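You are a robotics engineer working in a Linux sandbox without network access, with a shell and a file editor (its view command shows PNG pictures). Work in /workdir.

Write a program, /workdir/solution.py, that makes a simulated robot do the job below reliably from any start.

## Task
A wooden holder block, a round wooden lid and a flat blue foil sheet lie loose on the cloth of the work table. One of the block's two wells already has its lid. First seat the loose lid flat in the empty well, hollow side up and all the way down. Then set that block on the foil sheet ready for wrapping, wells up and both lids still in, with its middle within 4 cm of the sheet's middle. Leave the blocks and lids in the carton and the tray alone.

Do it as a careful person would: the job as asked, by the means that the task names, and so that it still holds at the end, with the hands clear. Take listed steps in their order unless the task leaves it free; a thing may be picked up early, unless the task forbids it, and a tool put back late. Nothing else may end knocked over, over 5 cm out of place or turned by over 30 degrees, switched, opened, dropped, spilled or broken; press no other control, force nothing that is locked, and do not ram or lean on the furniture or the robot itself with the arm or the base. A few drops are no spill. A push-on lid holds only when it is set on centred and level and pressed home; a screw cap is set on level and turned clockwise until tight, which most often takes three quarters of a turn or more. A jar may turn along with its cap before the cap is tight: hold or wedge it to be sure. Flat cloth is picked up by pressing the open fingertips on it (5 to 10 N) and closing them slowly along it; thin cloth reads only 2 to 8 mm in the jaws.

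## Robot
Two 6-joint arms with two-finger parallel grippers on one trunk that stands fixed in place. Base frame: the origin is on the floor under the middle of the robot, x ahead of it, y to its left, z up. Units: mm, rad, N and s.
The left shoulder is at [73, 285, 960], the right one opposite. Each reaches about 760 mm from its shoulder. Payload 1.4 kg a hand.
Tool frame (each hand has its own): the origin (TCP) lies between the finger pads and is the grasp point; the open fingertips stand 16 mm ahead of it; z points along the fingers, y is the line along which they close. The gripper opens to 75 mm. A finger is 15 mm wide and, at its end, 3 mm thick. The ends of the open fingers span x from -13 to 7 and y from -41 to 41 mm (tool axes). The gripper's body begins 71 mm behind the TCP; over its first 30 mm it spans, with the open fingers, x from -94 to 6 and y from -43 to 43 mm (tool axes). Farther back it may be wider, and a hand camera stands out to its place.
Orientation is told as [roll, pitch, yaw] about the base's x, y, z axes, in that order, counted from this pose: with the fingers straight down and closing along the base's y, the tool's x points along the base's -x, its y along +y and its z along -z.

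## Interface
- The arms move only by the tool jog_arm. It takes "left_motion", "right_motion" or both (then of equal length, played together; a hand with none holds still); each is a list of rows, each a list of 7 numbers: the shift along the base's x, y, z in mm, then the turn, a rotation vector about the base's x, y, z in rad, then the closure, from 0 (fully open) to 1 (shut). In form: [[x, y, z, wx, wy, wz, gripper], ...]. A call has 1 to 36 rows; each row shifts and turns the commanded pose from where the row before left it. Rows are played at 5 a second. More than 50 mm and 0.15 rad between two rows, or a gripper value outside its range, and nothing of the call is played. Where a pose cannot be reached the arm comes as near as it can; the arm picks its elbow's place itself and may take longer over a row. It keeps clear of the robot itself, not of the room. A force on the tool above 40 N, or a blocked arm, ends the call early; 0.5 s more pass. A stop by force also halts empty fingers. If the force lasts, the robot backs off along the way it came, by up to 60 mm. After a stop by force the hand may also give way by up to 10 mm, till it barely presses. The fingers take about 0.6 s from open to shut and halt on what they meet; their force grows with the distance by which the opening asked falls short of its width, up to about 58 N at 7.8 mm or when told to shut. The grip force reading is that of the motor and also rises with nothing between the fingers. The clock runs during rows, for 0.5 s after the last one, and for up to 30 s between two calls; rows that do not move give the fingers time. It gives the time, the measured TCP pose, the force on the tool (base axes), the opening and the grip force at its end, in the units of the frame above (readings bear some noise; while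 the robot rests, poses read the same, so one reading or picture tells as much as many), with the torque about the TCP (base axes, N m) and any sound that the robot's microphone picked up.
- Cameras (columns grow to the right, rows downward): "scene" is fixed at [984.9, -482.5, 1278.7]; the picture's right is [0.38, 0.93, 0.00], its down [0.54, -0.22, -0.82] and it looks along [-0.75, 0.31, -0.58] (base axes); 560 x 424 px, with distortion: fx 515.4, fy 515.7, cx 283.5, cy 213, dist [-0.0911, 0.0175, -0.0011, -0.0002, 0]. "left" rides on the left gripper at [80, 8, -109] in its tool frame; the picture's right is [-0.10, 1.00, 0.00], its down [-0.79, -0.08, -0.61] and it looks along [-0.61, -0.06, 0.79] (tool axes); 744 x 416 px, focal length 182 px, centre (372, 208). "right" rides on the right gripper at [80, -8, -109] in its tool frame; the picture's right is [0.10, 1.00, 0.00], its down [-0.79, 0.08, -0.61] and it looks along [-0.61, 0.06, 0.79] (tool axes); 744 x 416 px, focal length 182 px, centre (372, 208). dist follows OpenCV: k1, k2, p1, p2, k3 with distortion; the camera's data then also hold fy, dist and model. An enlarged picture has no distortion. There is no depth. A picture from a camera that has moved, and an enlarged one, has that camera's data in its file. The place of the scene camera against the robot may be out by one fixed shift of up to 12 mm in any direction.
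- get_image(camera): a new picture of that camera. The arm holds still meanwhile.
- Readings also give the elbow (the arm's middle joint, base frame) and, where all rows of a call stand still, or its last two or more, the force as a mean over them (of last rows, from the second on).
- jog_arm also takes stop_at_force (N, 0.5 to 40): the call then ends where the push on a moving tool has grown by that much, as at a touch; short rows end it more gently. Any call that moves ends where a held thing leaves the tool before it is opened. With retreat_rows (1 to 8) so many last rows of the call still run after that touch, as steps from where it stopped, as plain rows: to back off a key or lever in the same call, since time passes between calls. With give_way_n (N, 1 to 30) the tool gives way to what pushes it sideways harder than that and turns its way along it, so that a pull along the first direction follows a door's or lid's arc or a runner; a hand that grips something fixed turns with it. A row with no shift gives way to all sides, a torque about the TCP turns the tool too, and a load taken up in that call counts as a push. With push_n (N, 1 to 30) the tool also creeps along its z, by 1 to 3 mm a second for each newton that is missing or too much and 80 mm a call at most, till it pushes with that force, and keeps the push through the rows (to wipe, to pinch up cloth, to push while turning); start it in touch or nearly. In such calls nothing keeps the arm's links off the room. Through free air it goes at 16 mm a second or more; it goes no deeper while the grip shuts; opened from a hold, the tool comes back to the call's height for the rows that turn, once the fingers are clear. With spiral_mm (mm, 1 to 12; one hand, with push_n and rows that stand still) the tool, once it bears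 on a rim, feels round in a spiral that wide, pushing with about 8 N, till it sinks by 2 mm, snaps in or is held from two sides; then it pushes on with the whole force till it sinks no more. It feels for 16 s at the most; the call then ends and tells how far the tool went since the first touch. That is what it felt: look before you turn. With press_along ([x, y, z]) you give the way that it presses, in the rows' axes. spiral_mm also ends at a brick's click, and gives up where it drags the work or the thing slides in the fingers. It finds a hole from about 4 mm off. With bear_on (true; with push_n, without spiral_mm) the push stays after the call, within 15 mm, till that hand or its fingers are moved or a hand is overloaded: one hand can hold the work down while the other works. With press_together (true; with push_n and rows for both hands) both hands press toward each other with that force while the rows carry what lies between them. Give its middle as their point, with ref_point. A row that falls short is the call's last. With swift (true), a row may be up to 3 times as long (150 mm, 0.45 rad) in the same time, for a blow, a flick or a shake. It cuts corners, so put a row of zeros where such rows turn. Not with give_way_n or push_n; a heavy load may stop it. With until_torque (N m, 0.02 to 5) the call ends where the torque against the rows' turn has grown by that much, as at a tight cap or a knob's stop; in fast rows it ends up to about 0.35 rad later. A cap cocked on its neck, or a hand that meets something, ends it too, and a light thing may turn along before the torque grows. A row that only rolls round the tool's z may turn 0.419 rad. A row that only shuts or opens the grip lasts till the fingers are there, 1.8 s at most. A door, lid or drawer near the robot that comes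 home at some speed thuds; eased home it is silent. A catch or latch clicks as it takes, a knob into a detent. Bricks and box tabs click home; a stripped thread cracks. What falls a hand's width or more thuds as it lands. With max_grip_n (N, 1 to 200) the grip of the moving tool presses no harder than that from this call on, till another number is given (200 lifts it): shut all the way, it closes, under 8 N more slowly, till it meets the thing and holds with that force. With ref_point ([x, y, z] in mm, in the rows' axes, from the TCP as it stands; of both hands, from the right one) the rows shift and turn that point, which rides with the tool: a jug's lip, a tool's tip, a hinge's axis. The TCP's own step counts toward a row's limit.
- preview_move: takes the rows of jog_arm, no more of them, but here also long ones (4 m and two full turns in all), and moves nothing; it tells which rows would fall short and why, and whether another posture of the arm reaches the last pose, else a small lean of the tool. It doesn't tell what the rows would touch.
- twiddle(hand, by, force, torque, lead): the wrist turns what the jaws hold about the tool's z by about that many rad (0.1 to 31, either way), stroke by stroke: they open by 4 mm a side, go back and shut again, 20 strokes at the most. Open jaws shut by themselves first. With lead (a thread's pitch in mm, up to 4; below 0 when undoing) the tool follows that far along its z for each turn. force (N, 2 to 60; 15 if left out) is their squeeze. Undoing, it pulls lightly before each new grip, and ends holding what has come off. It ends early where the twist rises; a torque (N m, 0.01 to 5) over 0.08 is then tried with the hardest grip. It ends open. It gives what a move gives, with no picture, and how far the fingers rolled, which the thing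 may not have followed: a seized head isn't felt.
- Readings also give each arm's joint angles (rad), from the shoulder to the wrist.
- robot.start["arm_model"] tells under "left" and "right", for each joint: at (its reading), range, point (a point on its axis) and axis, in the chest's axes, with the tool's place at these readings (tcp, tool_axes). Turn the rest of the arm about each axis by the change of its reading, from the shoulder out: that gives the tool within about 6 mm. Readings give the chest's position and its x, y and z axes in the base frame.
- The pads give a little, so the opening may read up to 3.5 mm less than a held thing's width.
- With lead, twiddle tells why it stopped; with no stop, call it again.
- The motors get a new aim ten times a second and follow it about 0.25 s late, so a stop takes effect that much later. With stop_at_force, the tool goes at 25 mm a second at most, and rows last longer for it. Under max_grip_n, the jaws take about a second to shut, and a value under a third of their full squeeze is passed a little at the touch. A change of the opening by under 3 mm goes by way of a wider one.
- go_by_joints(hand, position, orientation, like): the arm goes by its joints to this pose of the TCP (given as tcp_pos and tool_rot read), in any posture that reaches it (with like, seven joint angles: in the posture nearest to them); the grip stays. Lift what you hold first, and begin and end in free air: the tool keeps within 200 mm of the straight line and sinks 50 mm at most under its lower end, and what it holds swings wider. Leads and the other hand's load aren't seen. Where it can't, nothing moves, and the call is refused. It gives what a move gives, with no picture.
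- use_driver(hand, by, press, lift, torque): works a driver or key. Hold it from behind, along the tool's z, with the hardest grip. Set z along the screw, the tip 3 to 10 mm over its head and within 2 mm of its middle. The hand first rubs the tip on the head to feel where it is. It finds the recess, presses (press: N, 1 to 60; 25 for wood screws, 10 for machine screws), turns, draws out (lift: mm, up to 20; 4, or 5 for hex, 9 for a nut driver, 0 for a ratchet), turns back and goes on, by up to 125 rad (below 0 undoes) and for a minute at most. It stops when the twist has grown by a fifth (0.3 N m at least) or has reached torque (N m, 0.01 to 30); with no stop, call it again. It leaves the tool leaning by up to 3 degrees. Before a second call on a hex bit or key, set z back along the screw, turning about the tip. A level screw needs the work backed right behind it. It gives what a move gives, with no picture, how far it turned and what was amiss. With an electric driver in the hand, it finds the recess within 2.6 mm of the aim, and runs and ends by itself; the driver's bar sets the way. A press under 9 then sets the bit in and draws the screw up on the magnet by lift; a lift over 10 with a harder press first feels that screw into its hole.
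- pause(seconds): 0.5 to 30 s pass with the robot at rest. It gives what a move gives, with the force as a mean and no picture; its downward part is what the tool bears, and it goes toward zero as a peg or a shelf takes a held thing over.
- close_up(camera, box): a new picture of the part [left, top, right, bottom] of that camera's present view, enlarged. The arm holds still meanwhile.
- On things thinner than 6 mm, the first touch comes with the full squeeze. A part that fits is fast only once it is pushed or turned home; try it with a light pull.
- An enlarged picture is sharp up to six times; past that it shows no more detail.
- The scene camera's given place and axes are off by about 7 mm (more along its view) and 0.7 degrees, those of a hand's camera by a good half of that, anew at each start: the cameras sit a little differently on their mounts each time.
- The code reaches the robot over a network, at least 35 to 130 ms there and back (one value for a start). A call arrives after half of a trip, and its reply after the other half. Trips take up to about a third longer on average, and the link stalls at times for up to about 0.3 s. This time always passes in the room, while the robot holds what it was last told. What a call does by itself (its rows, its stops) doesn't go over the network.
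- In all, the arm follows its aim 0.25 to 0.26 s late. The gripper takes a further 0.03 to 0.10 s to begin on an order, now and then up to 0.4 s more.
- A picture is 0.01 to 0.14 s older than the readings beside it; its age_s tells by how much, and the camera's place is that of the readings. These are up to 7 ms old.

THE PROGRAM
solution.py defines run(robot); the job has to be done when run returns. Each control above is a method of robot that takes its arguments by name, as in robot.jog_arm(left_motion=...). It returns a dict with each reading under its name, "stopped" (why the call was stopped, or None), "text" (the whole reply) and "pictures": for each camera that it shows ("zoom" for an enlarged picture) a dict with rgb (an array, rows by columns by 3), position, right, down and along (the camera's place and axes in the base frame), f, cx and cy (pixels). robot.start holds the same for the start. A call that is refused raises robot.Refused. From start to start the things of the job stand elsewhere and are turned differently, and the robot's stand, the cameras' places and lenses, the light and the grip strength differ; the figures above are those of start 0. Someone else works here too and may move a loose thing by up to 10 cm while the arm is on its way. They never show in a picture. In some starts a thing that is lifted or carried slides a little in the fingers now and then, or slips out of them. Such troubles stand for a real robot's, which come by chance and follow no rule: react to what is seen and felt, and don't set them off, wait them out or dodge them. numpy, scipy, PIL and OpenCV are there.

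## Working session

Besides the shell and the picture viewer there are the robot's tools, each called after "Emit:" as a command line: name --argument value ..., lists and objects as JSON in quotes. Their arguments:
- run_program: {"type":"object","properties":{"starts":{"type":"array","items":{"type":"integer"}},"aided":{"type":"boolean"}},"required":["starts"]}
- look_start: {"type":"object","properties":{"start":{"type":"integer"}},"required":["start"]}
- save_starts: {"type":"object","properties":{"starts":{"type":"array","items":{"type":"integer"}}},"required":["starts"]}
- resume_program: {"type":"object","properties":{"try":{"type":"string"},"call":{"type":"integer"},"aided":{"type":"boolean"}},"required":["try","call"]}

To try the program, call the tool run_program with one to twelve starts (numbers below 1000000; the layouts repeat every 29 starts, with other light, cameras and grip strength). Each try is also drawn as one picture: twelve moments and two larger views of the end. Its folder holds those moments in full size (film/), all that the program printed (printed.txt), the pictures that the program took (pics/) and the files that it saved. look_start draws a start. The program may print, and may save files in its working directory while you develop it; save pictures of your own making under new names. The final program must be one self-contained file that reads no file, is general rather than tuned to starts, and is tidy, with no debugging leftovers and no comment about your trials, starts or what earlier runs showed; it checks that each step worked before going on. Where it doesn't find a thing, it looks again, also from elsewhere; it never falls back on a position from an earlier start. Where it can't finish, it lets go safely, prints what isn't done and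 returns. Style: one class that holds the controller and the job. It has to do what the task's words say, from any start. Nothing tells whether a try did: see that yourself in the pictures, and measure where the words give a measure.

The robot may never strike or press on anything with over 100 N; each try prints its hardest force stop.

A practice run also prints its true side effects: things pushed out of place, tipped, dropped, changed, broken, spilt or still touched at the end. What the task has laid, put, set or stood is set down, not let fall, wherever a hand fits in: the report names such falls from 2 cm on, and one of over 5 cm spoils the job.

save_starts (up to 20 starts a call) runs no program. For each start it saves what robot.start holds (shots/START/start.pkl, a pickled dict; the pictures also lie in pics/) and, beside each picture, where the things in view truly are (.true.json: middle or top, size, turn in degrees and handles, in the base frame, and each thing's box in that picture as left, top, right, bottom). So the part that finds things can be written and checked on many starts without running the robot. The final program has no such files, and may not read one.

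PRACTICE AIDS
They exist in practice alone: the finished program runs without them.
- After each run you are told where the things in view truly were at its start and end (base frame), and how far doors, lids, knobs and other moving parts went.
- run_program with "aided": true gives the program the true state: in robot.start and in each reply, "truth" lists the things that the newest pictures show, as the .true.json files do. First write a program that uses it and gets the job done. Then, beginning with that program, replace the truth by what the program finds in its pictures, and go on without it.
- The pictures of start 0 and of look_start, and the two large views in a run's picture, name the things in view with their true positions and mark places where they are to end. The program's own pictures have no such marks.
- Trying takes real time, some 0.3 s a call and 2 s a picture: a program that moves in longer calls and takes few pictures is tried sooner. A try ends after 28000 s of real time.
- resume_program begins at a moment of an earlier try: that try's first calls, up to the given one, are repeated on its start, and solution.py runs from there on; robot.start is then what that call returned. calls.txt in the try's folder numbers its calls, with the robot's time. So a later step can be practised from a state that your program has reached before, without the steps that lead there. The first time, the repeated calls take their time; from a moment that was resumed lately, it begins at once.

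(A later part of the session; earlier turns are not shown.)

View /workdir/dev/ends.png

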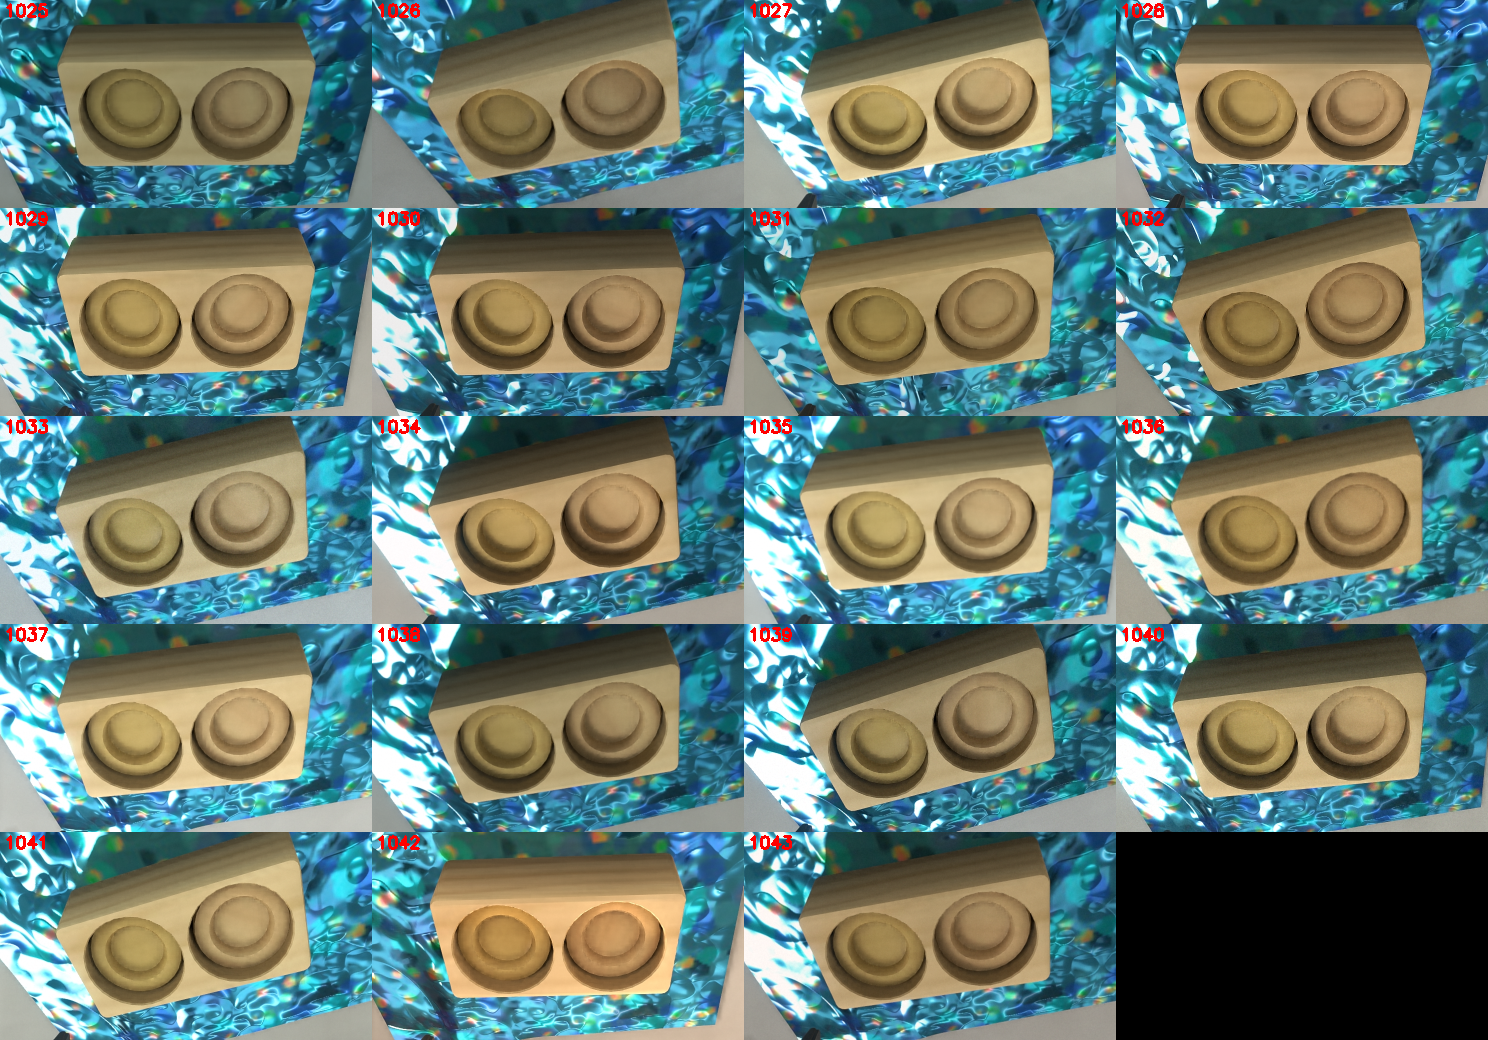

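View /workdir/dev/setbacks.png

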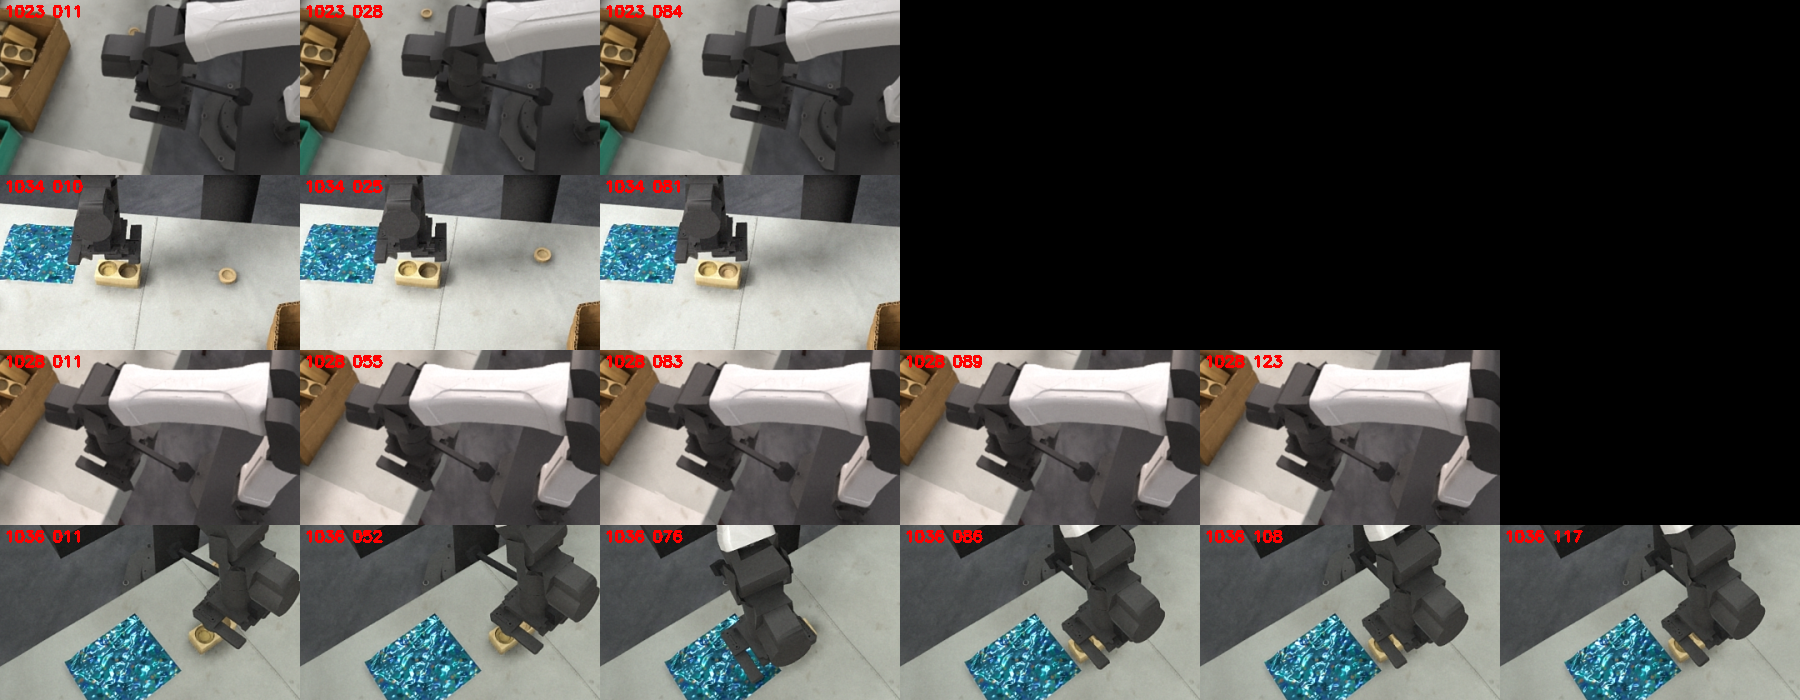

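```bash
cd /workdir && python3 - <<'E'
import glob,cv2,numpy as np
ims=[]
for s,lo,hi in ((1028,66,122),(1036,64,116)):
    d=glob.glob(f'/workdir/runs/04?_start{s}')[0]
    for f in sorted(glob.glob(d+'/pics/*_zoom.png')):
        n=int(f.split('/')[-1][:3])
        if lo<=n<=hi:
            im=cv2.resize(cv2.imread(f),(212,119),interpolation=cv2.INTER_AREA)
            cv2.putText(im,f'{s} {n}',(4,14),0,.45,(0,0,255),2); ims.append(im)
    while len(ims)%8: ims.append(np.zeros_like(ims[0]))
cv2.imwrite('/workdir/dev/m.png',np.vstack([np.hstack(ims[i:i+8]) for i in range(0,len(ims),8)]))
E
```

```text
(no output)
```

View /workdir/dev/m.png

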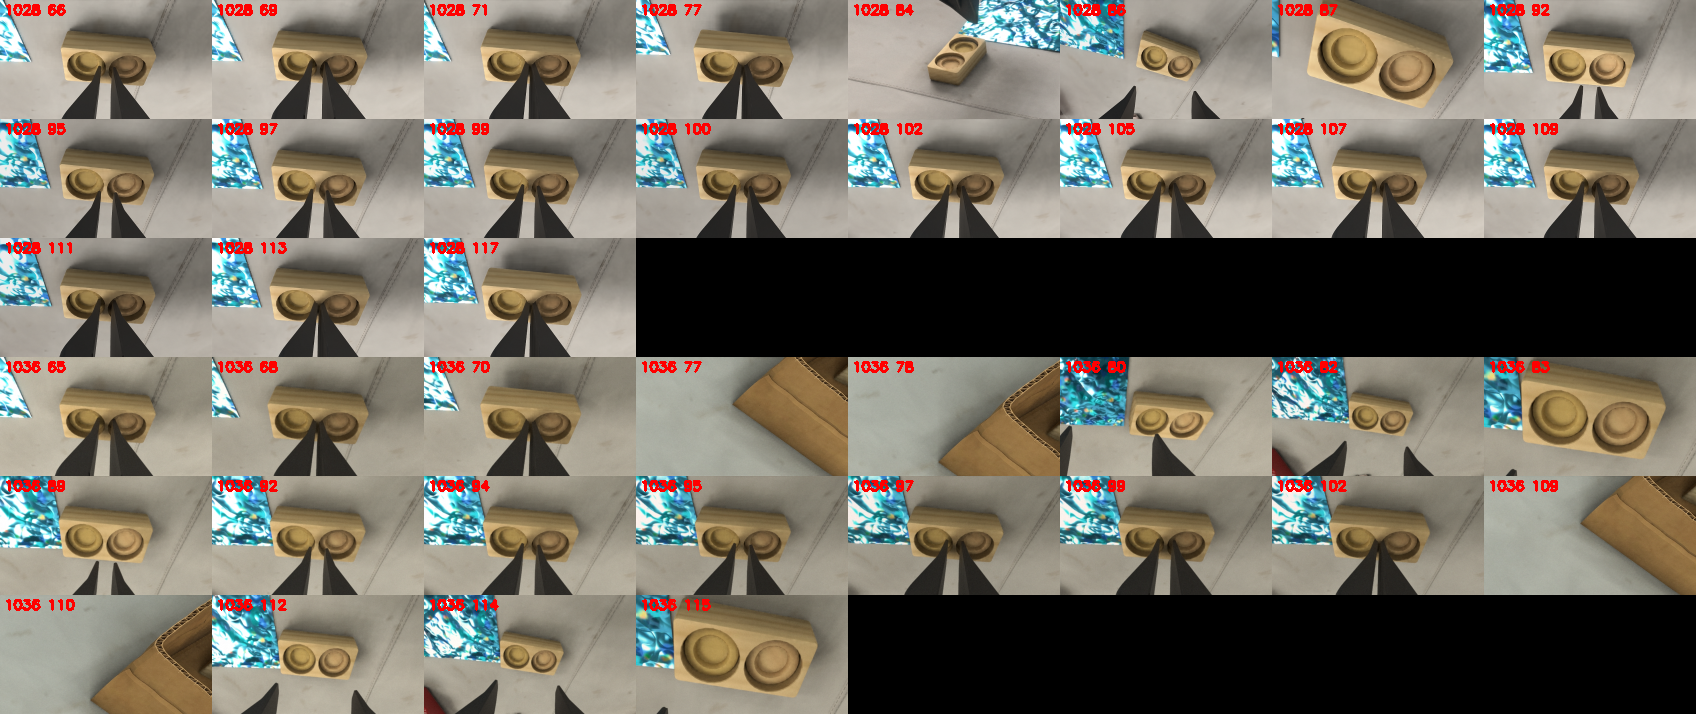

